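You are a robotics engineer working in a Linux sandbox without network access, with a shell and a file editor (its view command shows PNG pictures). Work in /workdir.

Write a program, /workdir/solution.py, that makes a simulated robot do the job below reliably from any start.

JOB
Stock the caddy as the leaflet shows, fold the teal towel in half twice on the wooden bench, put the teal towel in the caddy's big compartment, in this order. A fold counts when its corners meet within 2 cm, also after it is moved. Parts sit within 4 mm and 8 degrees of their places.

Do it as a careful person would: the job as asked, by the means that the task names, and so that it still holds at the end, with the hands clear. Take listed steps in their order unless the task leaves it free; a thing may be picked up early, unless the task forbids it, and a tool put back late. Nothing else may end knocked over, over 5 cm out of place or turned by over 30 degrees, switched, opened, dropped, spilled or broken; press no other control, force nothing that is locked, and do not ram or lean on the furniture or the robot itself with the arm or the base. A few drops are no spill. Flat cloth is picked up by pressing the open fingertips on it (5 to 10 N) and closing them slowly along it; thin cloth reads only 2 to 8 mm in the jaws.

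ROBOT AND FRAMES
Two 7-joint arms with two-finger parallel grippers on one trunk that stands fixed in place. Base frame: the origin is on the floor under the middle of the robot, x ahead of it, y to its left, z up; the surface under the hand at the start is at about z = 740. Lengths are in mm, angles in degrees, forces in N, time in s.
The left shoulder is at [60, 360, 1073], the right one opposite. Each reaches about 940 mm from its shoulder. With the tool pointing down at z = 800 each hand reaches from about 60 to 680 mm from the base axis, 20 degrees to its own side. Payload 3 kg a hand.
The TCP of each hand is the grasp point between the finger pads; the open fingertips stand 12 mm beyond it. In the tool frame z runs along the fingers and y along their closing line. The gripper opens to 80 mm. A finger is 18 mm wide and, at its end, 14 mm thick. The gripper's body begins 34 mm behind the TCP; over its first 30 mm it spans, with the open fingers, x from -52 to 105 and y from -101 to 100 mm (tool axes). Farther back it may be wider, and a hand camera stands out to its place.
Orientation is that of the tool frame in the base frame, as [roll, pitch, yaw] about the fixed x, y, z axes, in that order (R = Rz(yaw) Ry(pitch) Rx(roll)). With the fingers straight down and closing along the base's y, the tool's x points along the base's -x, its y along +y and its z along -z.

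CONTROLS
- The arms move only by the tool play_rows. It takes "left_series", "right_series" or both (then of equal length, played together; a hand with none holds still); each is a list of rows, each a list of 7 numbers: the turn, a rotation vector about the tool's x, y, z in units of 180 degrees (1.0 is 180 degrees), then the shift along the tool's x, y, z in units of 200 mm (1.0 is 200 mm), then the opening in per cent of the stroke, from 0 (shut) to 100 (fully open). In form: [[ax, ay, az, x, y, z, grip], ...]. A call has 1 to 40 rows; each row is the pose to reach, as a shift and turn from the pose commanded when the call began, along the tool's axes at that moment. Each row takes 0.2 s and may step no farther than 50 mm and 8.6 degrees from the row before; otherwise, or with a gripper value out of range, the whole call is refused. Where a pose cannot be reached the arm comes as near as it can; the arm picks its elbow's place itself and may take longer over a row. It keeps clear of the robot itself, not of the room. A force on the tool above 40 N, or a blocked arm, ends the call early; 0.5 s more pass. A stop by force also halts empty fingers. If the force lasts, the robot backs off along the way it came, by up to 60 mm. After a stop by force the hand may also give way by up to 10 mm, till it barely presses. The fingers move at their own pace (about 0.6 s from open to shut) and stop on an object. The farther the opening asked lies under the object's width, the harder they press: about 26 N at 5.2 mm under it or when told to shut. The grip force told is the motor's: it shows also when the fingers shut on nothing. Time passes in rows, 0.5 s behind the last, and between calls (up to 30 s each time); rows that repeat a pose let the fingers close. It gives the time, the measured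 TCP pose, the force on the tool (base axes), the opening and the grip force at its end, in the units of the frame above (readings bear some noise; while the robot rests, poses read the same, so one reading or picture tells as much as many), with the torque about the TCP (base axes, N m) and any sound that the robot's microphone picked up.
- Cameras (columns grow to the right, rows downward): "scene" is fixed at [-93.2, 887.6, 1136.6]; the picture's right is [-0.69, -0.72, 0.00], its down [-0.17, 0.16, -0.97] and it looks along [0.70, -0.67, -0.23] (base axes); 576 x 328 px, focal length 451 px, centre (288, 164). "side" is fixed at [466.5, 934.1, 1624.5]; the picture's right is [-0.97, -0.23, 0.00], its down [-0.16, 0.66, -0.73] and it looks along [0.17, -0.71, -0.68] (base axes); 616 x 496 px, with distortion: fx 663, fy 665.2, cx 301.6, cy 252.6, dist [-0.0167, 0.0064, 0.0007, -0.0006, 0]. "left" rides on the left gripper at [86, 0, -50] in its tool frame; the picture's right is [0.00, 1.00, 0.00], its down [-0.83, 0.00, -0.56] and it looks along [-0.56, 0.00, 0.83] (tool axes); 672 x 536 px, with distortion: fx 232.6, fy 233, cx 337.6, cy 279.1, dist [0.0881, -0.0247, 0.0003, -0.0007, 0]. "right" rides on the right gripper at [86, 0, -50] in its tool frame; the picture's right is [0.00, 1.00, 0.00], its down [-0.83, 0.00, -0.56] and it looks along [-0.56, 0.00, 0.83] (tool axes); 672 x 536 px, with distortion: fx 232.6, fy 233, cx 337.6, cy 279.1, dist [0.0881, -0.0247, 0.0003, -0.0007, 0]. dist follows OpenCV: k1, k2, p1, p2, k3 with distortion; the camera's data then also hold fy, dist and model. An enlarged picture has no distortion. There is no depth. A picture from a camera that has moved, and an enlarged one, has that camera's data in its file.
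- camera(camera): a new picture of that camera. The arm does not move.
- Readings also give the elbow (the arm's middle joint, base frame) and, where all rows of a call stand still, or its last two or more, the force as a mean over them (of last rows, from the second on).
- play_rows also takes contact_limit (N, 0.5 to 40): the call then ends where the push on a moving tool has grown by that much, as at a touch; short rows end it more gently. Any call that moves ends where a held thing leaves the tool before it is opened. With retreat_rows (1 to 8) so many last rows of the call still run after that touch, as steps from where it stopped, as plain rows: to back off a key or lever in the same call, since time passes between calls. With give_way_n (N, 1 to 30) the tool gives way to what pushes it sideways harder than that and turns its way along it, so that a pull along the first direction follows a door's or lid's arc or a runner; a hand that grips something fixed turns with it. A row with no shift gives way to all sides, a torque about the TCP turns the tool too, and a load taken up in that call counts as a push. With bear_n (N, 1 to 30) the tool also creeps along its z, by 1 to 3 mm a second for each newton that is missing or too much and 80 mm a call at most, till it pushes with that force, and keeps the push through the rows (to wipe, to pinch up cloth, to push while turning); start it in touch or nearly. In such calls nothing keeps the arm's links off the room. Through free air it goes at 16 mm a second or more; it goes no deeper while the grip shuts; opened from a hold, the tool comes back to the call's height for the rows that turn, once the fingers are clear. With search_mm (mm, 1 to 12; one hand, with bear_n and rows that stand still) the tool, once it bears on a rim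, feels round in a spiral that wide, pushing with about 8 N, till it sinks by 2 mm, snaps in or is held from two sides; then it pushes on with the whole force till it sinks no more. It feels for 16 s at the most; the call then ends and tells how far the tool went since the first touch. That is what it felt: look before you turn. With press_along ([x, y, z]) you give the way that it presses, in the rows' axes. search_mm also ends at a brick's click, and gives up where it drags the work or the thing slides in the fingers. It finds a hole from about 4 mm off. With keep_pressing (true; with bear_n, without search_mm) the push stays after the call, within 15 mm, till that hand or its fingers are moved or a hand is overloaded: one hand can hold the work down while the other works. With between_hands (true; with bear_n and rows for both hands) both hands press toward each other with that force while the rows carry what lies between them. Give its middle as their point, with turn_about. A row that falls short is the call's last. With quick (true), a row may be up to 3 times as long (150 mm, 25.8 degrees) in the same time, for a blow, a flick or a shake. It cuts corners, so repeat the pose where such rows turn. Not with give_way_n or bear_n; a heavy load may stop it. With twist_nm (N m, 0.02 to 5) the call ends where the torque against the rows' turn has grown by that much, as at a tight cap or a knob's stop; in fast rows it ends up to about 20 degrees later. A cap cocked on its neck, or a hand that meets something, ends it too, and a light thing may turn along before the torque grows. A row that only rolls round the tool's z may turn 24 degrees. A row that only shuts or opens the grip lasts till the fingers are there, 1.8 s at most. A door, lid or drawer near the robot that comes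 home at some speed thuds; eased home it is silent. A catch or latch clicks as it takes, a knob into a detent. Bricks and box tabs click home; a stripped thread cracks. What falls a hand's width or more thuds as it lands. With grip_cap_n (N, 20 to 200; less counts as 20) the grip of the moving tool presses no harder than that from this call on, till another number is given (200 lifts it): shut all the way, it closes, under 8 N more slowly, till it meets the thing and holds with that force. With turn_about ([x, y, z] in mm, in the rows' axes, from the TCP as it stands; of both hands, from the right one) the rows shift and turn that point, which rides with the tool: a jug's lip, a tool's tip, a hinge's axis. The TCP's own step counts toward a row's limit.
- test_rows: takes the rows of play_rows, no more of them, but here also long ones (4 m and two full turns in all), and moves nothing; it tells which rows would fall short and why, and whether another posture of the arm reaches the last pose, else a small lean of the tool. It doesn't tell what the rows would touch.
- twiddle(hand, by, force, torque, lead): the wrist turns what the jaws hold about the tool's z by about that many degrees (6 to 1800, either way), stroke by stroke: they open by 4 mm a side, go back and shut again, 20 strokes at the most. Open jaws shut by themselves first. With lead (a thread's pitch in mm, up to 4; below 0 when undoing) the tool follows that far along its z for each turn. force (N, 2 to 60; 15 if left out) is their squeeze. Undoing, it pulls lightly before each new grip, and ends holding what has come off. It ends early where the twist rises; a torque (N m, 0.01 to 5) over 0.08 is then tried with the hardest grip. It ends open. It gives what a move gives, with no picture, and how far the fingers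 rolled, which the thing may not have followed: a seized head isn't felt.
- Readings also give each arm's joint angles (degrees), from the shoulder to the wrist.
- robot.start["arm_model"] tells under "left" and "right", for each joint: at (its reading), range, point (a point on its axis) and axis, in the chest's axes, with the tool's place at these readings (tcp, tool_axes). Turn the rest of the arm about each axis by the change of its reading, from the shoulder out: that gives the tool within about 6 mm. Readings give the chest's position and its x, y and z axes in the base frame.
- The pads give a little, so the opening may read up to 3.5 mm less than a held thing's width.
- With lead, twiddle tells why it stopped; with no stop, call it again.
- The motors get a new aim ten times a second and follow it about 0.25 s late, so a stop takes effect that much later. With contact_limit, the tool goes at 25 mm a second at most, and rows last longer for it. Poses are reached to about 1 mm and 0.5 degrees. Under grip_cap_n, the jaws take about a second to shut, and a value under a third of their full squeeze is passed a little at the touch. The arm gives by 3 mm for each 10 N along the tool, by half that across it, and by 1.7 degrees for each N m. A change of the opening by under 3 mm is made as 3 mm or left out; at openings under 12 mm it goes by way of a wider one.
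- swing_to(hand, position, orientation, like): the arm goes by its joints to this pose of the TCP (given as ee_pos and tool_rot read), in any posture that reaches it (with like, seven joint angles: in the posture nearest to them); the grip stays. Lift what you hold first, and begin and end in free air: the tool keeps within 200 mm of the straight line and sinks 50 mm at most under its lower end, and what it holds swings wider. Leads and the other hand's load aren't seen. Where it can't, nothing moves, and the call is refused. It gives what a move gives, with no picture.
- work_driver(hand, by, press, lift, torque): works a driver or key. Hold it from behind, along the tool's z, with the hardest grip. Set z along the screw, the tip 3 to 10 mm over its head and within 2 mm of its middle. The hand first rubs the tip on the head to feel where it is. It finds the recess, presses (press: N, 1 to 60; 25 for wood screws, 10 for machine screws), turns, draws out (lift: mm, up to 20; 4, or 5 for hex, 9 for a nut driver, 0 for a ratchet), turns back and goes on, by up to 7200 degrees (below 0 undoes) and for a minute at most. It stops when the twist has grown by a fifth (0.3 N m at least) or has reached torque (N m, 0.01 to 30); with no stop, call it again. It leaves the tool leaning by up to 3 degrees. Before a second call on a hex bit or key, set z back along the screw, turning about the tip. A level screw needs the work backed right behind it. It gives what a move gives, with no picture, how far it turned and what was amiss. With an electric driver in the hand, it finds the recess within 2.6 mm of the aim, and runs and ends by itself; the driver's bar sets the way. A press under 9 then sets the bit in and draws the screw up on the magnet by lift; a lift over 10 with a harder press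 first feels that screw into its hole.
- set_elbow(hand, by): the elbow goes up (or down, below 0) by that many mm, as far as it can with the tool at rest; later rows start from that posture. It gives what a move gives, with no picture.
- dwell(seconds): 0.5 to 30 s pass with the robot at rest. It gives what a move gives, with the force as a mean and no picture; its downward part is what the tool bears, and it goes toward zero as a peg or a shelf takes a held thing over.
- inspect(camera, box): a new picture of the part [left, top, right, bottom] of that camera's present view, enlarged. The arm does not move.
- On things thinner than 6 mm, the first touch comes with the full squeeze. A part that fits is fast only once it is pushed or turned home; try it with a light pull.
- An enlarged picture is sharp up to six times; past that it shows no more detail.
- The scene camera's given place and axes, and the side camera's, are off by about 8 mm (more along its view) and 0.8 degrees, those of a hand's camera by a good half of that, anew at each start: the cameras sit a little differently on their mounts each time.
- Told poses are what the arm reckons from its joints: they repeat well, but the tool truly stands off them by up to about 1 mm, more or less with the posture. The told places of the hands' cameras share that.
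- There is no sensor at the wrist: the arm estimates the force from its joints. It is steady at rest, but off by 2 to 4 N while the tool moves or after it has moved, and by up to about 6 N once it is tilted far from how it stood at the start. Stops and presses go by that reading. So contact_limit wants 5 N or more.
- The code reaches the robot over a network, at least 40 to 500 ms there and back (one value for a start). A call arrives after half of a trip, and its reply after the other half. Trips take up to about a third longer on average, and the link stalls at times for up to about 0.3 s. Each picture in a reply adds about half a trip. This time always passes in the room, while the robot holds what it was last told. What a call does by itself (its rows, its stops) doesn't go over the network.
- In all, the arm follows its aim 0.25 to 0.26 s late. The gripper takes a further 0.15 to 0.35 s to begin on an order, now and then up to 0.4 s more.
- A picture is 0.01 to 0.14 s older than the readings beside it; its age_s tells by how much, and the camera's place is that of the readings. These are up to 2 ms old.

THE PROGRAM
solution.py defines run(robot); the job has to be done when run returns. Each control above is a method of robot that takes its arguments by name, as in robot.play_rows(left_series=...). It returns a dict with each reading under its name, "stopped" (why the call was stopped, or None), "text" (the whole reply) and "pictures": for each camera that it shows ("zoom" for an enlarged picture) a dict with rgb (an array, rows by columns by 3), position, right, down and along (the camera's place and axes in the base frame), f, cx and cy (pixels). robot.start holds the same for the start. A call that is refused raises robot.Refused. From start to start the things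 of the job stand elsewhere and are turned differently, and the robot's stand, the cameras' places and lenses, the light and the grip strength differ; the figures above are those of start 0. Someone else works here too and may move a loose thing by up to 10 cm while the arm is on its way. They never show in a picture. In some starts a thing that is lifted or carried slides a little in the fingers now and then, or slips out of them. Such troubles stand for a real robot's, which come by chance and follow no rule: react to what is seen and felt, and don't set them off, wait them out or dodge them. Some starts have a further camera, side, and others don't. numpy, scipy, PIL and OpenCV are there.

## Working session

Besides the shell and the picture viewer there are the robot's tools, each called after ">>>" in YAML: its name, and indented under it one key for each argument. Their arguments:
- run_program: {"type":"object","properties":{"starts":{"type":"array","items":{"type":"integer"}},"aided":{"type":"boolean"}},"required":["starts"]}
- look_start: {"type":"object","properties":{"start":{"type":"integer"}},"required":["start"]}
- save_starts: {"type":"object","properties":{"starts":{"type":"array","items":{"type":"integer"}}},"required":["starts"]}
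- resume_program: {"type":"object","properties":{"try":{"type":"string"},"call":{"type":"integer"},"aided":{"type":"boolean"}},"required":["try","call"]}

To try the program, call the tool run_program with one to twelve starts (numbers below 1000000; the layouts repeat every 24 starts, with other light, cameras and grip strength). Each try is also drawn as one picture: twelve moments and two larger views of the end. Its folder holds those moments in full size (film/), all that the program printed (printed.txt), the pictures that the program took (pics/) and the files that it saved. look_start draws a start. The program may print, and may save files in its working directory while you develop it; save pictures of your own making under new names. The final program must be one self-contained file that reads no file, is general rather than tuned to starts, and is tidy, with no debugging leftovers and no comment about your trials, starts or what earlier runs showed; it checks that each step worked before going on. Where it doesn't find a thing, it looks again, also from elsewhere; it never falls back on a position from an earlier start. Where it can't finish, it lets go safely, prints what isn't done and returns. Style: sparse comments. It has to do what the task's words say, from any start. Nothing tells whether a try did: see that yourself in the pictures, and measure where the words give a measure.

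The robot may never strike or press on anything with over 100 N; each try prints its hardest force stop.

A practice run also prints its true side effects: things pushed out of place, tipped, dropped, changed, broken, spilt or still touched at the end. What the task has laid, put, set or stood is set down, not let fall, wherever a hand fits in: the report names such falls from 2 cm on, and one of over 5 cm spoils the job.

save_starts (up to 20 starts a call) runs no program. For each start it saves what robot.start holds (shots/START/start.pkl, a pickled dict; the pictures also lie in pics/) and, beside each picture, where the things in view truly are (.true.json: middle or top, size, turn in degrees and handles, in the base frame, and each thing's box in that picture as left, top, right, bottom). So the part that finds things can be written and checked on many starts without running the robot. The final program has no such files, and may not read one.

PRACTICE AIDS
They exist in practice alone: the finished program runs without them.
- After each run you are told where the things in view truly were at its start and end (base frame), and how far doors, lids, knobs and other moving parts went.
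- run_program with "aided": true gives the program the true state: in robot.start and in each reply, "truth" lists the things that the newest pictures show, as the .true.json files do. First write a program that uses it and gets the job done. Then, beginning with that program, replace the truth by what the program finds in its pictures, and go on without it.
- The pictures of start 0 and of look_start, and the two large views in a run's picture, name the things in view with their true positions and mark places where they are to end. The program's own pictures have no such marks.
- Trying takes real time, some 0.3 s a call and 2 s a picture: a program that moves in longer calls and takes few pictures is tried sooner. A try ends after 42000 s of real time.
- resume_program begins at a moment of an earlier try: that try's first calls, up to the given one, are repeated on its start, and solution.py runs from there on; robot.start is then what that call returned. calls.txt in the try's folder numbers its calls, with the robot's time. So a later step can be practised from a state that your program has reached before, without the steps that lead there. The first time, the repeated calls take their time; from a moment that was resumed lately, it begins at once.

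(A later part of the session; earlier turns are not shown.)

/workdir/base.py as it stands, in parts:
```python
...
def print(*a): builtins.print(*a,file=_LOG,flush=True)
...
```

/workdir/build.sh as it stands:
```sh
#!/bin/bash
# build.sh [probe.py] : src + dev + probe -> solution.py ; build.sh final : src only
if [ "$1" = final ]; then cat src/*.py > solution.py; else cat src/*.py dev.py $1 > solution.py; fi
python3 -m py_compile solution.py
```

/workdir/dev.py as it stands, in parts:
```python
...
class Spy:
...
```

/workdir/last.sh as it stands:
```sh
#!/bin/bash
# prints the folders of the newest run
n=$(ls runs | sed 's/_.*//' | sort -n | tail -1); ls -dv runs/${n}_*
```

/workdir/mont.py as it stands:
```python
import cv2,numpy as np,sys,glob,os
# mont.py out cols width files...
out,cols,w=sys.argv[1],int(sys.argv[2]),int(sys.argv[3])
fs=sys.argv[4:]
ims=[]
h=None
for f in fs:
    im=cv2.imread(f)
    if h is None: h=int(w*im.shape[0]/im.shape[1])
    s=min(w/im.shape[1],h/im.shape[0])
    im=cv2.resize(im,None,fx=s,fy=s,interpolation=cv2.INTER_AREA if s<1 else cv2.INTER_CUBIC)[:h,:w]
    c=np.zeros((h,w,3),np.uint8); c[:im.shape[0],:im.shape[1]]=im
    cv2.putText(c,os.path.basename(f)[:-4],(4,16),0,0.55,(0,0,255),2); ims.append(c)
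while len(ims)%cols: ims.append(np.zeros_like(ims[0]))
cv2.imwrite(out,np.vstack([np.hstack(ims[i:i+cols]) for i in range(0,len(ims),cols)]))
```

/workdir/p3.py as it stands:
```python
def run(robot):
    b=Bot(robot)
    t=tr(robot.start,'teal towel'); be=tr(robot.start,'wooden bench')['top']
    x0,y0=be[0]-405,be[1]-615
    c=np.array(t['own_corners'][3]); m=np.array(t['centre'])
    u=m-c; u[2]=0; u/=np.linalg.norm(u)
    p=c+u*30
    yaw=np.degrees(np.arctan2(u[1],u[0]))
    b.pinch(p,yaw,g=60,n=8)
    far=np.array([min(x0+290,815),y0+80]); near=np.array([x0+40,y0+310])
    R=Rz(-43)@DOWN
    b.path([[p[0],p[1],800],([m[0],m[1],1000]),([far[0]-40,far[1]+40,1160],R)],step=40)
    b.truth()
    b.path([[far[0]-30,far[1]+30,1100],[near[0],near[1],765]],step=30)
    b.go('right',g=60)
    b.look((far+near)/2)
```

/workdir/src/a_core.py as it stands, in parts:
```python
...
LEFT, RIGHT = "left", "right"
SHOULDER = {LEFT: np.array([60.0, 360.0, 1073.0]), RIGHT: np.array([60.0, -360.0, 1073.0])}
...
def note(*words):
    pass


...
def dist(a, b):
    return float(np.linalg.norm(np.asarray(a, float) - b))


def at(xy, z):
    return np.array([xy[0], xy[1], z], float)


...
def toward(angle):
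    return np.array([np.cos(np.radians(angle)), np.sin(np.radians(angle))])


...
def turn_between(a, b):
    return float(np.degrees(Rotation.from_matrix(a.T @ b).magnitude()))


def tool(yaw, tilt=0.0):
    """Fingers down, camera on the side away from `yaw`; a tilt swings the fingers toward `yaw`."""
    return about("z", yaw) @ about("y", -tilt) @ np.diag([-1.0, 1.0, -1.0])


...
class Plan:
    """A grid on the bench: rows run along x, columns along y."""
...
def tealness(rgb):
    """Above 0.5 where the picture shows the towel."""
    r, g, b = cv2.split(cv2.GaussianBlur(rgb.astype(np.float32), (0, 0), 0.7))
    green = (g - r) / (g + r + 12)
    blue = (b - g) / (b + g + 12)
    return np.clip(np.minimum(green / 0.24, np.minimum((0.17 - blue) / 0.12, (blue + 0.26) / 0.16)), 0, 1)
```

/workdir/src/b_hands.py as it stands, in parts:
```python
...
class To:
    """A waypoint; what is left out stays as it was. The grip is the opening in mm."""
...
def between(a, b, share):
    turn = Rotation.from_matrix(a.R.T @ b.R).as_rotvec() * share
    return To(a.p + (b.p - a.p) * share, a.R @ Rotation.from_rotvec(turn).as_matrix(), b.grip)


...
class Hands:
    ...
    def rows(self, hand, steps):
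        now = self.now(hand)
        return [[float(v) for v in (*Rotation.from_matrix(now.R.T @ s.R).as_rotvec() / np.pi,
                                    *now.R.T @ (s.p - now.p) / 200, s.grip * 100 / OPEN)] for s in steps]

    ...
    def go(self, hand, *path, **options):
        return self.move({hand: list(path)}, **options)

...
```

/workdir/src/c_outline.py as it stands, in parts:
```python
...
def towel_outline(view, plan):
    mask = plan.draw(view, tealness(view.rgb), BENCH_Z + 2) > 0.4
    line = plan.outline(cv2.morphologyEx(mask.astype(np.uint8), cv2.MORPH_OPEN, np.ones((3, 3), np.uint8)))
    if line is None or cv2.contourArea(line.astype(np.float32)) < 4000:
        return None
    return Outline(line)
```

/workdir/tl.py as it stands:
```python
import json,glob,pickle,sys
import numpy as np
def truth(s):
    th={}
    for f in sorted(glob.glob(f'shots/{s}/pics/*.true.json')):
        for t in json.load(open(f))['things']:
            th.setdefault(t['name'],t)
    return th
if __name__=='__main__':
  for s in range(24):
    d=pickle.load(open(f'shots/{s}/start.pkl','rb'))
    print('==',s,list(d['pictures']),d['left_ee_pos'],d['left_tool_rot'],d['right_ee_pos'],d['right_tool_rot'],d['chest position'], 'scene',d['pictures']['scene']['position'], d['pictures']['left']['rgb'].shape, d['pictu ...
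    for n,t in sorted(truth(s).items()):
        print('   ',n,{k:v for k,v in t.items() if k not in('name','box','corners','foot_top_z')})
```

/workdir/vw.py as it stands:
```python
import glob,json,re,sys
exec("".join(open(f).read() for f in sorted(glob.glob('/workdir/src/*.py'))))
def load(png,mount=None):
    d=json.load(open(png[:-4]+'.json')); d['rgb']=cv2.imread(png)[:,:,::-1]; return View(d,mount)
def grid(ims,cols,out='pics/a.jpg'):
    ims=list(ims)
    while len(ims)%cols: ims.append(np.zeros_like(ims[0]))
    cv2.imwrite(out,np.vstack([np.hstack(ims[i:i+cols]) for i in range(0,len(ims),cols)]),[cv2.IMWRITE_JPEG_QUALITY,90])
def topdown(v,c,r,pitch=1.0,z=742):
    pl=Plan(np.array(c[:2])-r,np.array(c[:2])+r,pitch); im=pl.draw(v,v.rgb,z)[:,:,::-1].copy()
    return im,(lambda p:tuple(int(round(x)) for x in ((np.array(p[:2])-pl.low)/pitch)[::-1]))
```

View /workdir/pics/a.jpg

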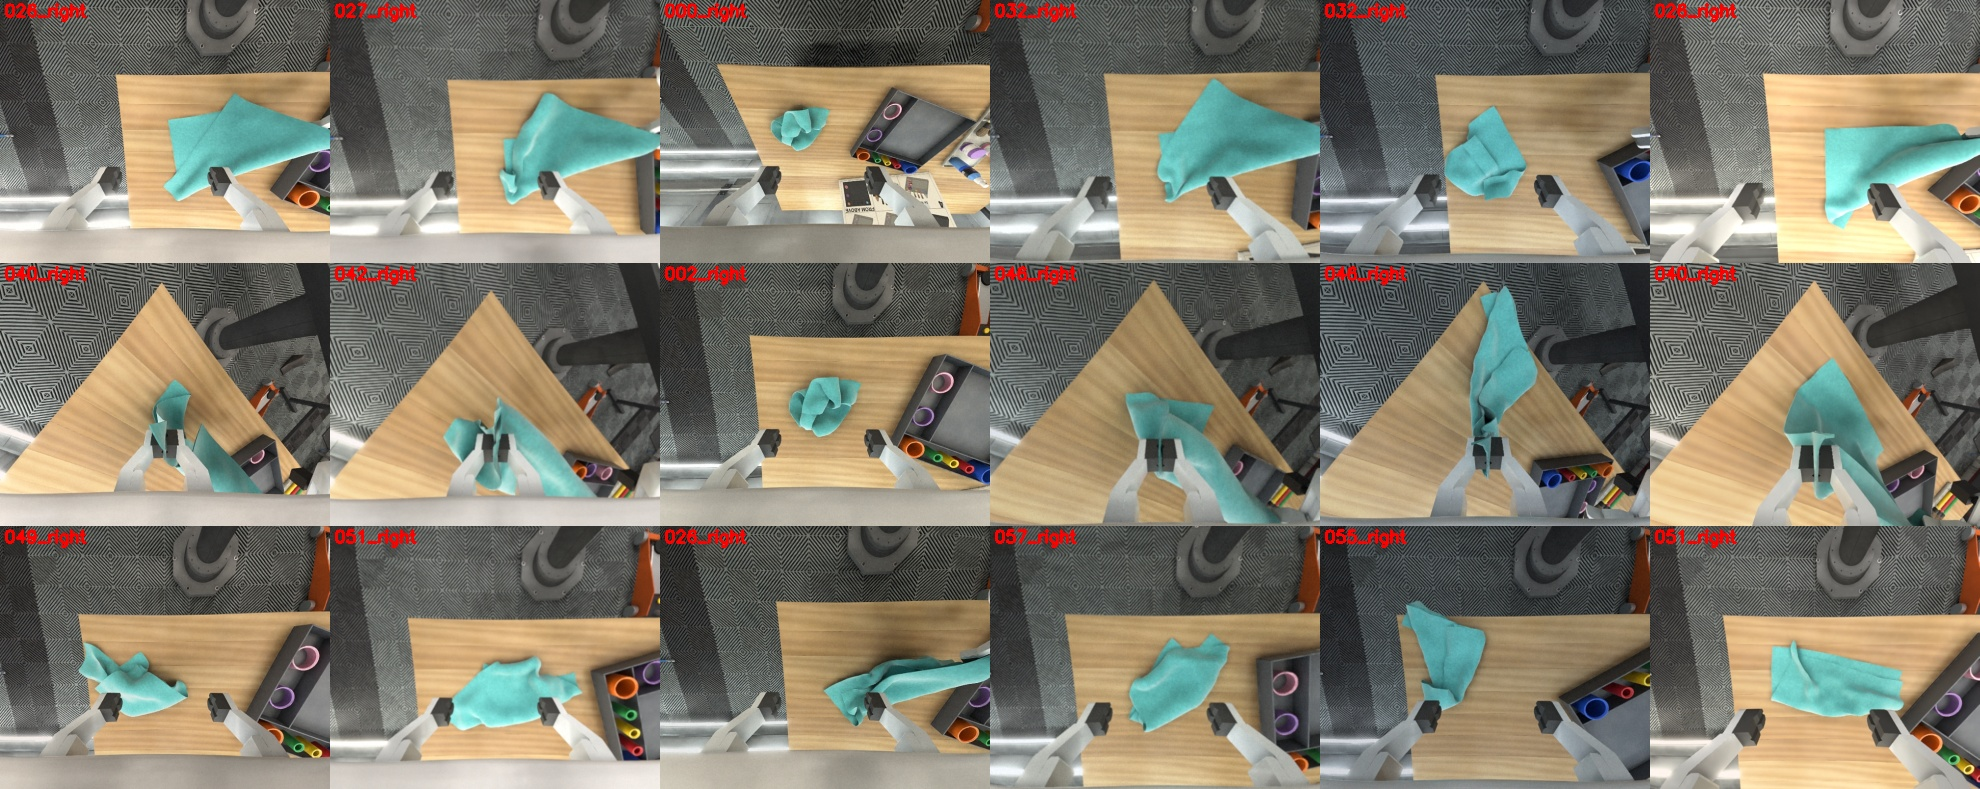

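```bash
cd /workdir && for s in 0 5 9 14 18; do echo == $s; grep -E "TRUTH left|tip|flare" runs/012_start$s/log.txt | tail -3 | cut -c1-170; done; python3 - <<'E'
exec(open('vw.py').read())
ims=[]
for s in (0,5,9,14,18,20):
    for f in sorted(glob.glob(f'runs/012_start{s}/pics/*left.png'))[-2:]:
        v=load(f); m=(tealness(v.rgb)>0.4); n,l,st,c=cv2.connectedComponentsWithStats(m.astype(np.uint8)); k=st[1:,4].argmax()+1
        x,y=c[k].astype(int); im=cv2.copyMakeBorder(v.rgb[:,:,::-1],200,200,200,200,0)[y+200-130:y+200+130,x+200-100:x+200+100]
        ims.append(cv2.resize(im[::-1,::-1],None,fx=1.5,fy=1.5,interpolation=cv2.INTER_CUBIC))
grid(ims,6)
E
```

```text
== 0
 10  31.3   TRUTH left [[624,-217,1020],[646,-172,925],[646,-292,1039],[663,-254,1222]] top 1274.0 open 0.17
 10  31.3 tip [619,-151,965] 33.5 body [619,-168,987]
 10  31.3 flare [-37.7,83.7] 15.8
== 5
 10  24.4   TRUTH left [[554,-372,1037],[662,-331,979],[716,-361,1120],[604,-383,1231]] top 1274.0 open 0.12
 10  24.4 tip [647,-318,983] 0.1 body [632,-323,1011]
 10  24.4 flare [-7.3,65.4] 33.6
== 9
 10  26.7   TRUTH left [[661,-222,989],[673,-224,1004],[757,-218,1162],[742,-265,1240]] top 1277.0 open 0.12
 10  26.7 tip [657,-216,994] 0.3 body [671,-196,1022]
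 10  26.7 flare [-48.4,21.8] -25.8
== 14
 15  29.9   TRUTH left [[617,-389,1006],[635,-296,956],[707,-365,1103],[631,-349,1217]] top 1273.0 open 0.15
 15  29.9 tip [634,-289,969] 9.1 body [621,-287,997]
 15  29.9 flare [-24.2,44.9] 11.7
== 18
 15  28.0   TRUTH left [[574,-441,1049],[620,-323,972],[671,-427,1096],[667,-402,1231]] top 1281.0 open 0.15
 15  28.0 tip [623,-332,972] 0.2 body [622,-343,1000]
 15  28.0 flare [-31.3,52.6] 9.3
```

View /workdir/pics/a.jpg

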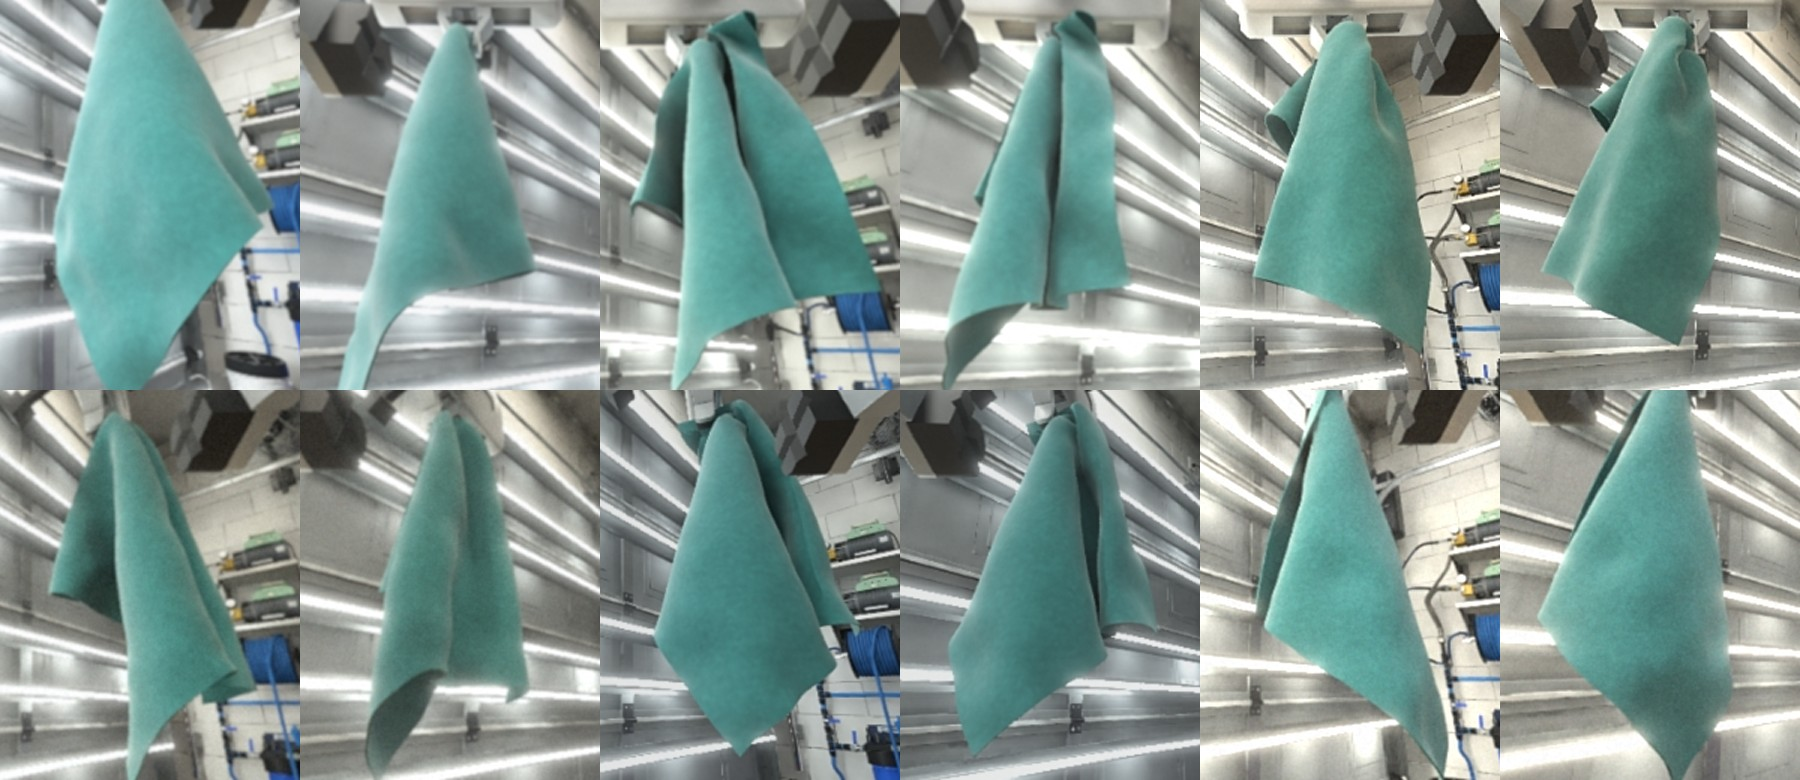

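```bash
cd /workdir && python3 mont.py pics/a.jpg 3 640 runs/012_start14/pics/032_right.png runs/012_start5/pics/027_right.png runs/012_start20/pics/051_right.png $(ls runs/012_start14/pics/*side.png | sed -n 2p) $(ls runs/012_start5/pics/*side.png | sed -n 2p) $(ls runs/012_start20/pics/*side.png | sed -n 3p); ls runs/012_start14/film
```

```text
00_0s.png
01_5s.png
02_16s.png
03_22s.png
04_28s.png
05_35s.png
06_55s.png
07_63s.png
08_69s.png
09_79s.png
10_91s.png
11_96s.png
```

View /workdir/pics/a.jpg

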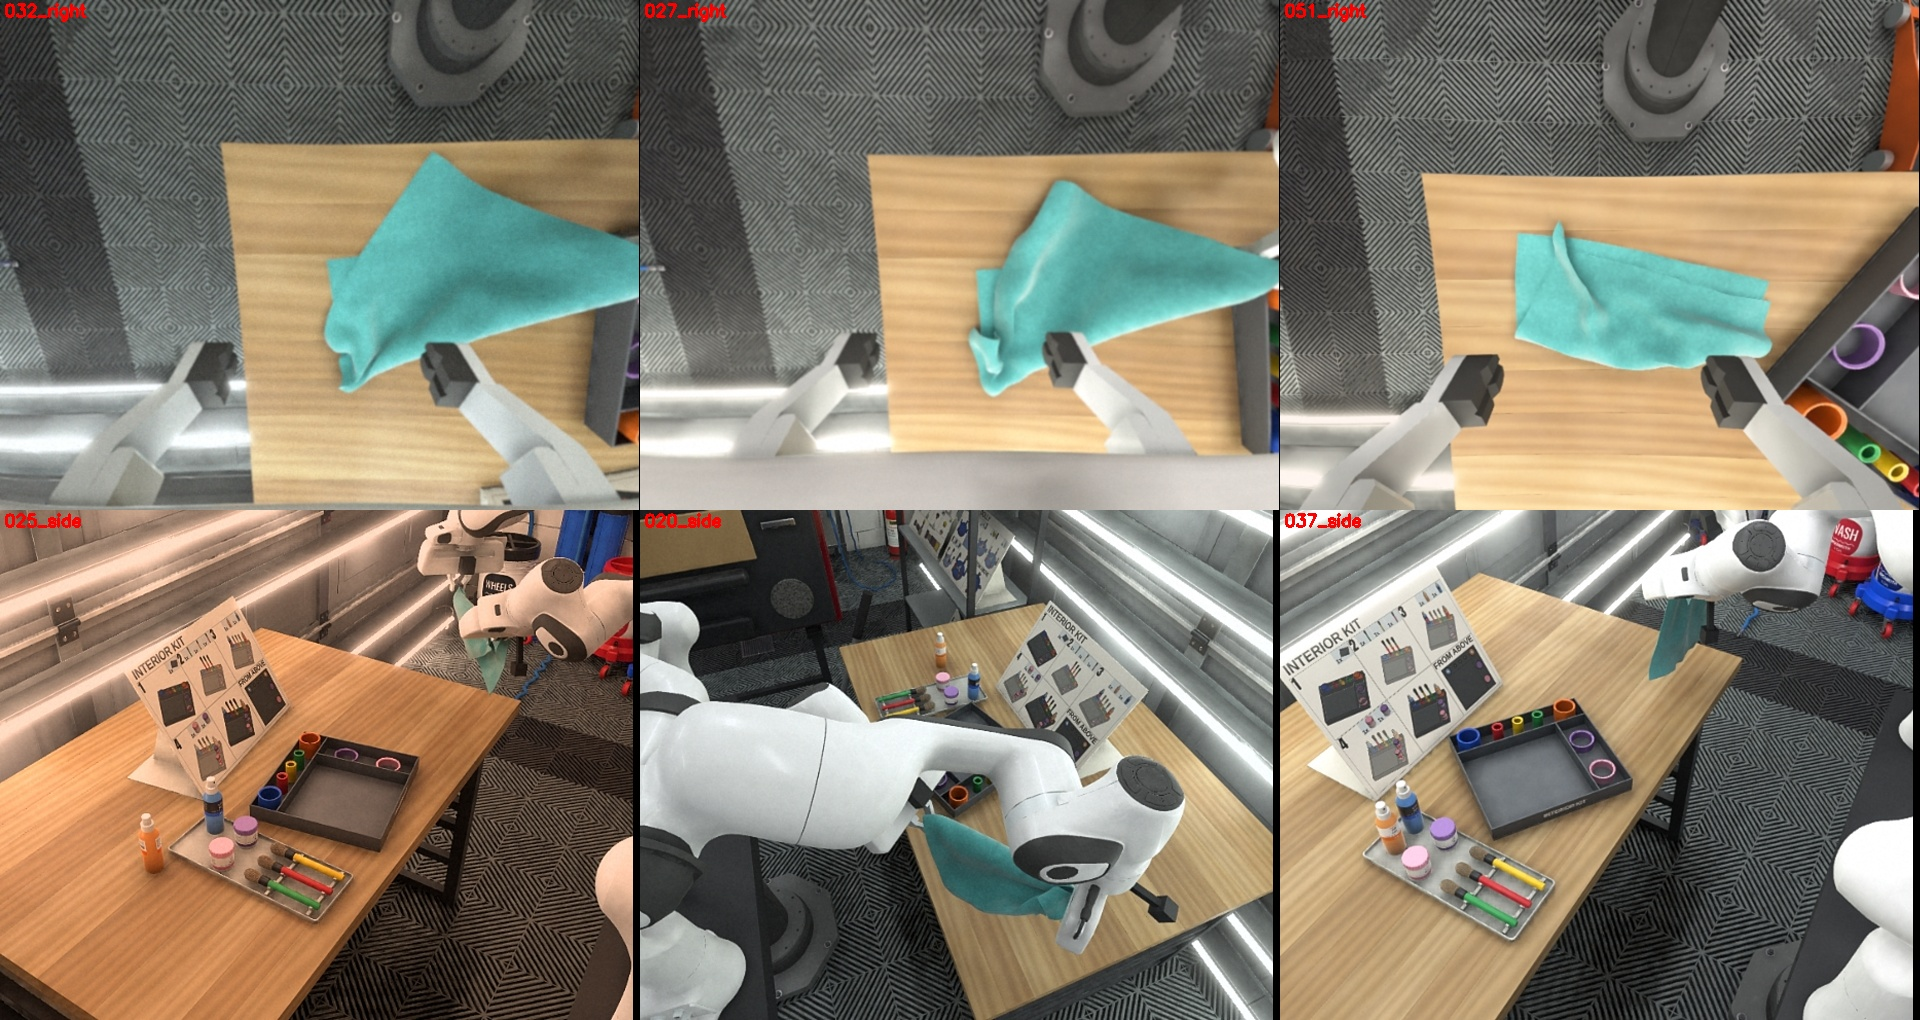

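```bash
cd /workdir && python3 - <<'E'
import glob,re,numpy as np,collections,ast
from tl import truth
best=collections.defaultdict(lambda:np.zeros(6))
def add(s,c):
    c=np.array(c,float); d=[np.linalg.norm(c[i]-c[j]) for i,j in((0,1),(1,2),(2,3),(3,0),(0,2),(1,3))]; best[s]=np.maximum(best[s],d)
for f in glob.glob('runs/*/log.txt')+glob.glob('runs/*/printed.txt'):
    s=int(re.search(r'start(\d+)',f).group(1))
    for m in re.finditer(r'TRUTH.*?(\[\[.*?\]\])',open(f).read()):
        try: add(s,ast.literal_eval(m.group(1)))
        except Exception as e: pass
for s in sorted(best): print(s,best[s].round())
E
python3 - <<'E'
exec(open('/workdir/vw.py').read())
import os; os.chdir('/workdir')
ims=[]
for f,c in (('runs/012_start14/pics/032_right.png',(680,-340)),('runs/012_start5/pics/027_right.png',(680,-390)),('runs/012_start20/pics/051_right.png',(680,-190))):
    im,px=topdown(load(f),c,220,0.8); ims.append(im)
grid(ims,3)
E
```

```text
0 [283. 273. 275. 285. 196. 383.]
3 [181. 187. 205. 212.  30. 361.]
5 [271. 267. 183. 279. 210. 324.]
9 [268. 285. 248. 268. 277. 368.]
14 [244. 289. 253. 265. 189. 392.]
18 [288. 274. 276. 285. 361. 353.]
20 [192. 268. 281. 297. 376. 364.]
```

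View /workdir/pics/a.jpg

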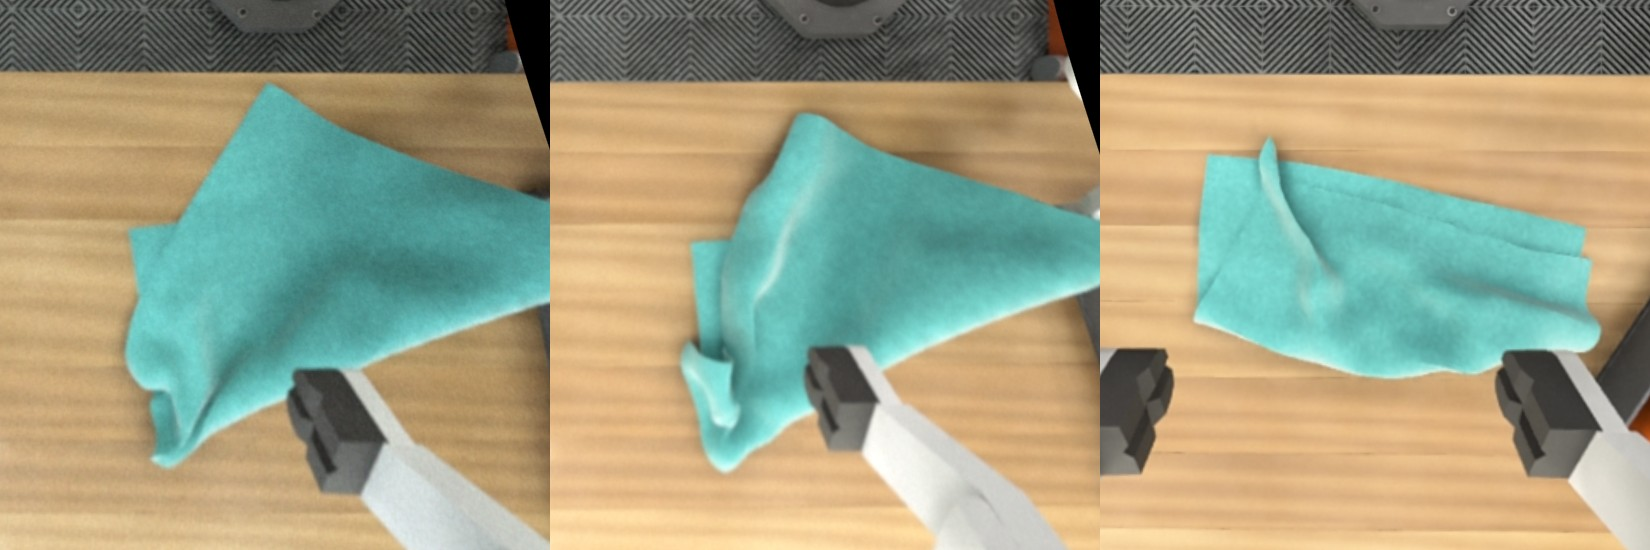

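```bash
cd /workdir
cat > q4.py <<'E'
def flat_tool(azimuth, pitch, camera):
    z = np.array([*toward(azimuth) * np.cos(np.radians(pitch)), -np.sin(np.radians(pitch))])
    x = at(toward(azimuth + 90 * camera), 0)
    return np.column_stack([x, np.cross(z, x), z])
def run(robot):
    robot = Spy(robot); h = Hands(robot)
    first = True
    for hand, ys, azs in ((LEFT, (-290, -90), (-15, -30, -45, -70)), (RIGHT, (-580, -380, -290, -90), (0, 30, 45, 70, -30, -45))):
        for y in ys:
            for cam in (-1, 1):
                if hand == LEFT and cam == 1: continue
                R0 = flat_tool(0 if hand == RIGHT else -45, 90 if hand == RIGHT else 60, cam)
                h.go(hand, To([450, y, 900], R0))
                out = []
                for az in azs:
                    s = ""
                    for pitch in (0, 15, 30, 45):
                        r = robot.test_rows(**{hand + "_series": h.rows(hand, [To([460, y, 760], flat_tool(az, pitch, cam), 40), To([500, y, 735], flat_tool(az, pitch, cam), 40)])})
                        if first or (az == 0 and pitch == 0 and y == -580): note(r); first = False
                        s += "o" if "short" not in r["text"].lower() or "no row" in r["text"].lower() else "x"
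                        note("   ", az, pitch, r["text"][:200].replace("\n", " "))
                    out.append(f"{az}:{s}")
                note("##", hand, y, cam, *out)
        h.go(hand, To([350, 500 if hand == LEFT else -400, 1000], tool(0)))
E
./build.sh q4.py
```

```text
(no output)
```

>>> run_program:
  starts: [5]

```text
start 5: the program ran to its end; ended at 161 s after 236 calls; force stops 0; side effects: none; picture: runs/013_start5/film.png
truly, at the start (base frame, mm): grey caddy middle [735.0, -21.0, 762.0], turned -162.0 degrees; green brush middle [652.0, 275.0, 758.0], turned -90.0 degrees; red brush middle [652.0, 235.0, 758.0], turned -90.0 degrees; yellow brush middle [652.0, 195.0, 758.0], turned -90.0 degrees; orange bottle middle [821.0, 390.0, 801.0], turned 63.0 degrees; blue bottle middle [858.0, 201.0, 805.0], turned -90.0 degrees; purple jar middle [784.0, 199.0, 768.0], turned -90.0 degrees; pink jar middle [784.0, 271.0, 768.0], turned -90.0 degrees; teal towel middle [709.0, -463.0, 763.0], its own corners [[725.0, -443.0, 741.0], [760.0, -536.0, 741.0], [735.0, -499.0, 793.0], [600.0, -396.0, 741.0]], 26% lying open; wooden bench top [930.0, 0.0, 740.0], turned -90.0 degrees; caddy's big compartment top [759.0, 16.0, 744.0], turned -162.0 degrees; white drying tray middle [730.0, 235.0, 749.0], turned -90.0 degrees
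truly, at the end (base frame, mm): grey caddy middle [735.0, -21.0, 762.0], turned -162.0 degrees; green brush middle [652.0, 275.0, 758.0], turned -90.0 degrees; red brush middle [652.0, 235.0, 758.0], turned -90.0 degrees; yellow brush middle [652.0, 195.0, 758.0], turned -90.0 degrees; orange bottle middle [821.0, 390.0, 801.0], turned 63.0 degrees; blue bottle middle [858.0, 201.0, 805.0], turned -90.0 degrees; purple jar middle [784.0, 199.0, 768.0], turned -90.0 degrees; pink jar middle [784.0, 271.0, 768.0], turned -90.0 degrees; teal towel middle [709.0, -463.0, 763.0], its own corners [[725.0, -443.0, 741.0], [760.0, -536.0, 741.0], [735.0, -499.0, 793.0], [600.0, -396.0, 741.0]], 26% lying open; wooden bench top [930.0, 0.0, 740.0], turned -90.0 degrees; caddy's big compartment top [759.0, 16.0, 744.0], turned -162.0 degrees
```

```bash
cd /workdir && d=$(./last.sh); head -8 $d/log.txt | cut -c1-700; grep "##" $d/log.txt; cut -c10- $d/log.txt | sed 's/^ *[-0-9]* [0-9]* //; s/[0-9.]\+/N/g' | sort | uniq -c | sort -rn | head -12 | cut -c1-260
```

```text
  1   3.0 short left [450,-290,900] [485,-167,928] [42,25,8,117,-8,15,92]
  2   3.0 {'stopped': None, 'text': 'left hand would fall short: row 1, 2 (row 1: the arm would meet the other arm; short by 210.0 mm and 75.0 degrees; another posture of the arm reaches the last pose)', 'left hand would fall short': 'row 1, 2 (row 1: the arm would meet the other arm; short by 210.0 mm and 75.0 degrees; another posture of the arm reaches the last pose)', 'pictures': {}}
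  2   3.0     -15 0 left hand would fall short: row 1, 2 (row 1: the arm would meet the other arm; short by 210.0 mm and 75.0 degrees; another posture of the arm reaches the last pose)
  3   3.0     -15 15 left hand would fall short: row 1, 2 (row 1: the arm would meet the other arm; short by 210.0 mm and 63.0 degrees; another posture of the arm reaches the last pose)
  4   3.0     -15 30 left hand would fall short: row 1, 2 (row 1: the arm would meet the other arm; short by 210.0 mm and 53.0 degrees; another posture of the arm reaches the last pose)
  5   3.0     -15 45 left hand would fall short: row 1, 2 (row 1: the arm would meet the other arm; short by 210.0 mm and 44.0 degrees; another posture of the arm reaches the last pose)
  6   3.0     -30 0 left hand would fall short: row 1, 2 (row 1: joint 6, 7 at its end (1 is at the shoulder); short by 81.0 mm and 27.0 degrees; another posture of the arm reaches the last pose)
  7   3.0     -30 15 left hand would fall short: row 1, 2 (row 1: the arm would meet the other arm; short by 210.0 mm and 56.0 degrees; another posture of the arm reaches the last pose)
 17   3.0 ## left -290 -1 -15:xxxx -30:xxxx -45:xxxx -70:xxxx
 34  11.8 ## left -90 -1 -15:xxoo -30:xxxo -45:xxxo -70:oooo
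 60  26.5 ## right -580 -1 0:xxxo 30:xooo 45:xooo 70:oooo -30:xxxo -45:xxoo
 85  44.9 ## right -580 1 0:xxxx 30:xxxx 45:xxxx 70:xxxx -30:xxxo -45:oooo
110  60.5 ## right -380 -1 0:xxxx 30:xxoo 45:xooo 70:xooo -30:oooo -45:oooo
135  77.1 ## right -380 1 0:xxxx 30:xxxx 45:oooo 70:oooo -30:xxxx -45:xxxx
160  93.8 ## right -290 -1 0:xxxo 30:xxxo 45:xxoo 70:xooo -30:oooo -45:oooo
185 110.5 ## right -290 1 0:xxxo 30:xxxx 45:xxxx 70:xxxx -30:oooo -45:oooo
210 127.2 ## right -90 -1 0:oooo 30:xxxo 45:xxxo 70:xxoo -30:oooo -45:oooo
235 146.9 ## right -90 1 0:xxoo 30:xxxo 45:xxxo 70:oooo -30:xxxx -45:xxxx
     99 every row is in reach
     52 right hand would fall short: row N, N (row N: joint N, N at its end (N is at the shoulder); short by N mm and N degrees; another posture of the arm reaches the last pose)
     31 right hand would fall short: row N, N (row N: joint N at its end (N is at the shoulder); short by N mm and N degrees; another posture of the arm reaches the last pose)
     12 left hand would fall short: row N, N (row N: the arm would meet the other arm; short by N mm and N degrees; another posture of the arm reaches the last pose)
      7 left hand would fall short: row N, N (row N: joint N at its end (N is at the shoulder); short by N mm and N degrees; another posture of the arm reaches the last pose)
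      5 right hand would fall short: row N, N (row N: the arm would meet the robot's body; short by N mm and N degrees; another posture of the arm reaches the last pose)
      5 right hand would fall short: row N, N (row N: joint N at its end (N is at the shoulder); short by N mm and N degrees; no clear posture reaches the last pose from here; it does with the tool turn
      3 right hand would fall short: row N (row N: joint N, N at its end (N is at the shoulder); short by N mm and N degrees; another posture of the arm reaches the last pose)
      3 left hand would fall short: row N, N (row N: joint N, N at its end (N is at the shoulder); short by N mm and N degrees; another posture of the arm reaches the last pose)
      2 right hand would fall short: row N, N (row N: the arm can't take that pose from this posture; short by N mm and N degrees; no clear posture reaches the last pose from here; it does with the tool
      2 right hand would fall short: row N (row N: joint N at its end (N is at the shoulder); short by N mm and N degrees; another posture of the arm reaches the last pose)
      2  {'stopped': None, 'text': 'right hand would fall short: row N, N (row N: joint N, N at its end (N is at the shoulder); short by N mm and N degrees; another posture of the arm reaches the last pose)', 'right hand would fall short': 'row N, N (row N: jo
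```

```bash
cd /workdir && grep short runs/013_start5/log.txt | grep -v would | cut -c1-150; cat > ik.py <<'E'
import pickle
exec(open('/workdir/vw.py').read())
_d=pickle.load(open('/workdir/shots/0/start.pkl','rb'))
class Arm:
    def __init__(s,hand):
        m=_d['arm_model'][hand]; s.at=np.array(m['at']); s.rng=np.array(m['range']); s.pt=np.array(m['point'])+[0,0,1073]; s.ax=np.array(m['axis']); s.ax/=np.linalg.norm(s.ax,axis=1)[:,None]
        s.tcp=np.array(m['tcp'])+[0,0,1073]; s.R0=Rotation.from_matrix(np.array(m['tool_axes']).T).as_matrix(); s.hand=hand
    def fk(s,q):
        R=np.eye(3); t=np.zeros(3); P=[];A=[]
        for i in range(7):
            p=R@s.pt[i]+t; a=R@s.ax[i]; P.append(p); A.append(a)
            Q=Rotation.from_rotvec(a*np.radians(q[i]-s.at[i])).as_matrix(); R=Q@R; t=Q@(t-p)+p
        return R@s.tcp+t,R@s.R0,np.array(P),np.array(A)
    def step(s,q,p,R,iters=30,null=0.0):
        q=q.copy(); mid=s.rng.mean(1); half=(s.rng[:,1]-s.rng[:,0])/2
        for k in range(iters):
            p0,R0,P,A=s.fk(q); e=np.r_[(p-p0)/300,Rotation.from_matrix(R@R0.T).as_rotvec()]
            J=np.vstack([np.cross(A,p0-P).T/300,A.T]); u=(q-mid)/half
            W=np.diag(1/(1+50*np.abs(u)**12)); Ji=W@J.T@np.linalg.inv(J@W@J.T+1e-4*np.eye(6))
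            dq=Ji@e
            if null and k<iters-5: dq+=(np.eye(7)-Ji@J)@(-null*u**7)
            dq*=min(1,0.3/max(np.abs(dq).max(),1e-9)); q=np.clip(q+np.degrees(dq),s.rng[:,0],s.rng[:,1])
            if not null and np.abs(e).max()<2e-4: break
        p0,R0,_,_=s.fk(q); return q,dist(p0,p)+3*turn_between(R0,R)
    def follow(s,q,ways,null=0.05):
        p0,R0,_,_=s.fk(q); a=To(p0,R0,0); worst=1e9; err=0
        for p,R in ways:
            b=To(p,R,0); n=int(max(dist(a.p,b.p)/60,turn_between(a.R,b.R)/12))+1
            for i in range(1,n+1):
                w=between(a,b,i/n); q,e=s.step(q,w.p,w.R,9,null); err=max(err,e); worst=min(worst,s.margin(q))
            a=b
        return q,worst,err
    def margin(s,q): return np.minimum(q-s.rng[:,0],s.rng[:,1]-q).min()
ARM={h:Arm(h) for h in SHOULDER}
def flat_tool(azimuth, pitch, camera):
    z = np.array([*toward(azimuth) * np.cos(np.radians(pitch)), -np.sin(np.radians(pitch))])
    x = at(toward(azimuth + 90 * camera), 0)
    return np.column_stack([x, np.cross(z, x), z])
E
cat > t_ik.py <<'E'
exec(open('ik.py').read())
np.set_printoptions(suppress=True,linewidth=160)
for hand,ys,cam,azs in ((LEFT,(-300,-100),-1,(-45,-60,-75)),(RIGHT,(-570,-370),1,(30,45,60,75)),(RIGHT,(-570,-370),-1,(30,45,60))):
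    A=ARM[hand]
    for y in ys:
        q0,_,_=A.follow(A.at,[(np.array([500,y,930.]),tool(-45,45) if hand==LEFT else tool(0))],0)
        for az in azs:
            for pitch in (35,50):
                q,w,e=A.follow(q0,[(np.array([490,y,830.]),flat_tool(az,pitch,cam)),(np.array([505,y,735.]),flat_tool(az,pitch,cam))],0.03)
                print(hand,y,cam,az,pitch,q.round(),'margin %.0f err %.0f'%(w,e))
E
python3 t_ik.py
```

```text
  1   3.0 short left [450,-290,900] [485,-167,928] [42,25,8,117,-8,15,92]
left -300 -1 -45 35 [-89. -88. 133.  60. 143.   3.   8.] margin 6 err 0
left -300 -1 -45 50 [-89. -81. 138.  70.  90.  13.  53.] margin 9 err 0
left -300 -1 -60 35 [-92. -78. 139.  70. 148.  20. -17.] margin 6 err 0
left -300 -1 -60 50 [-92. -78. 139.  71. 106.  21.  22.] margin 8 err 0
left -300 -1 -75 35 [-96. -75. 141.  75. 138.  35. -23.] margin 5 err 0
left -300 -1 -75 50 [-95. -75. 140.  72. 109.  32.   4.] margin 7 err 0
left -100 -1 -45 35 [115.  88. -61. 113. 164.  38.  -1.] margin 0 err 13
left -100 -1 -45 50 [ 85.  57. -35. 104. 142.  17. -21.] margin 22 err 0
left -100 -1 -60 35 [ 73.  50. -27. 113. 155.  40. -56.] margin 9 err 0
left -100 -1 -60 50 [ 53.  47.  -4. 103. 137.  13. -54.] margin 27 err 0
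left -100 -1 -75 35 [ 26.  48.  17. 108. 130.  28. -77.] margin 30 err 0
left -100 -1 -75 50 [ 13.  57.  38.  97. 124.  -4. -82.] margin 21 err 0
right -570 1 30 35 [-25.  37. -12. 132. 107.  58. -74.] margin 32 err 0
right -570 1 30 50 [-20.  33. -10. 132. 102.  40. -65.] margin 33 err 0
right -570 1 45 35 [-26.  39. -13. 127.  90.  62. -72.] margin 35 err 0
right -570 1 45 50 [-22.  35. -11. 129.  86.  45. -64.] margin 35 err 0
right -570 1 60 35 [-28.  41. -13. 121.  75.  67. -71.] margin 36 err 0
right -570 1 60 50 [-23.  36. -12. 125.  72.  50. -65.] margin 35 err 0
right -570 1 75 35 [-28.  45. -13. 114.  62.  73. -72.] margin 37 err 0
right -570 1 75 50 [-22.  39. -13. 120.  59.  56. -68.] margin 37 err 0
right -370 1 30 35 [  3.  31. -12. 145. 138.  56. -82.] margin 19 err 0
right -370 1 30 50 [  7.  29. -10. 141. 135.  35. -73.] margin 20 err 0
right -370 1 45 35 [ -0.  33. -12. 142. 119.  58. -80.] margin 22 err 0
right -370 1 45 50 [  3.  29.  -8. 140. 117.  37. -72.] margin 22 err 0
right -370 1 60 35 [ -3.  34. -12. 138. 101.  59. -78.] margin 24 err 0
right -370 1 60 50 [ -0.  30.  -8. 138.  99.  41. -71.] margin 23 err 0
right -370 1 75 35 [ -6.  36. -11. 132.  84.  62. -76.] margin 25 err 0
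right -370 1 75 50 [ -2.  31.  -8. 135.  82.  44. -70.] margin 25 err 0
right -570 -1 30 35 [  46.   99.  -64.  140.  162.  115. -209.] margin 0 err 19
right -570 -1 30 50 [  50.   99.  -69.  139.  146.  105. -209.] margin 0 err 13
right -570 -1 45 35 [  40.   99.  -70.  134.  156.  130. -209.] margin 0 err 97
right -570 -1 45 50 [ -91.   56.   49.  137.    4.    8. -194.] margin 0 err 0
right -570 -1 60 35 [-107.   77.   56.  126.  -22.   34. -192.] margin 0 err 0
right -570 -1 60 50 [ -93.   58.   50.  131.  -11.   23. -193.] margin 2 err 0
right -370 -1 30 35 [-105.   96.   50.  134. -155.   14.  -55.] margin 3 err 0
right -370 -1 30 50 [ -64.   60.   45.  152.   -0.  -33. -162.] margin 0 err 29
right -370 -1 45 35 [ -83.   73.   43.  147.  -37.  -20. -162.] margin 0 err 17
right -370 -1 45 50 [  81.   93.  -64.  149.  150.   98. -206.] margin 2 err 0
right -370 -1 60 35 [  72.   99.  -62.  145.  163.  125. -209.] margin 0 err 60
right -370 -1 60 50 [  78.   99.  -68.  146.  148.  113. -209.] margin 0 err 44
```

```bash
cd /workdir && for d in runs/00[3-6]_*; do echo $d $(ls $d/pics/*.png | grep -v /000_ | xargs -n1 basename 2>/dev/null| tr '\n' ' '); done; cat p2.py | head -40
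```

```text
runs/003_start0 002_right.png 003_zoom.png 006_right.png 007_zoom.png 009_right.png 012_right.png 014_left.png 015_zoom.png 016_zoom.png
runs/004_start0 001_side.png 003_right.png 005_right.png 011_right.png 013_right.png 015_side.png 019_side.png 020_right.png 023_left.png 024_side.png
runs/005_start0 006_side.png
runs/005_start3 006_side.png
runs/005_start5 006_side.png
runs/005_start9 006_side.png
runs/006_start0 006_side.png 011_right.png
runs/006_start14 006_side.png 011_right.png
runs/006_start20 006_side.png 011_right.png
runs/006_start3 006_side.png 011_right.png
runs/006_start5 006_side.png 011_right.png
runs/006_start9 006_side.png 011_right.png
def run(robot):
    b=Bot(robot)
    t=b.truth(); c=np.array(t['own_corners'][3]); m=np.array(t['centre'])
    b.go('right',[680,-300,900],Ry(25)@DOWN)
    robot.camera(camera='right')
    u=m-c; u[2]=0; u/=np.linalg.norm(u)
    p=c+u*25
    yaw=np.degrees(np.arctan2(u[1],u[0]))
    R=Rz(yaw)@DOWN
    b.go('right',[p[0],p[1],790],R,g=50)
    robot.camera(camera='right')
    b.go('right',[p[0],p[1],758])
    r=b.play({'right':b.line('right',n=6)},bear_n=7); print(r['text'])
    r=b.play({'right':[(b.p['right'],b.R['right'],g) for g in np.linspace(50,0,10)]},bear_n=7); print(r['text'])
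    robot.camera(camera='right')
    b.go('right',[p[0],p[1],800],step=15)
    robot.camera(camera='right')
    b.go('right',[650,-280,1000],step=25)
    b.truth()
    b.go('right',[620,-250,1230],step=25)
    robot.dwell(seconds=1)
    b.truth()
    robot.camera(camera='right')
    b.go('left',[560,100,1050],Rz(-90)@Ry(-60)@DOWN)
    robot.camera(camera='left')
    b.truth()
```

```bash
cd /workdir && grep -n "def run" -A22 p3.py | cut -c1-170; python3 - <<'E'
exec(open('vw.py').read())
ims=[]
for f in sorted(glob.glob('runs/006_*/pics/011_right.png'))+['runs/004_start0/pics/020_right.png']:
    v=load(f); o=towel_outline(v,Plan((450,-650),(1000,0),2)); im,px=topdown(v,o.middle,200,1); ims.append(im)
grid(ims,4)
E
```

```text
1:def run(robot):
2-    b=Bot(robot)
3-    t=tr(robot.start,'teal towel'); be=tr(robot.start,'wooden bench')['top']
4-    x0,y0=be[0]-405,be[1]-615
5-    c=np.array(t['own_corners'][3]); m=np.array(t['centre'])
6-    u=m-c; u[2]=0; u/=np.linalg.norm(u)
7-    p=c+u*30
8-    yaw=np.degrees(np.arctan2(u[1],u[0]))
9-    b.pinch(p,yaw,g=60,n=8)
10-    far=np.array([min(x0+290,815),y0+80]); near=np.array([x0+40,y0+310])
11-    R=Rz(-43)@DOWN
12-    b.path([[p[0],p[1],800],([m[0],m[1],1000]),([far[0]-40,far[1]+40,1160],R)],step=40)
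13-    b.truth()
14-    b.path([[far[0]-30,far[1]+30,1100],[near[0],near[1],765]],step=30)
15-    b.go('right',g=60)
16-    b.look((far+near)/2)
```

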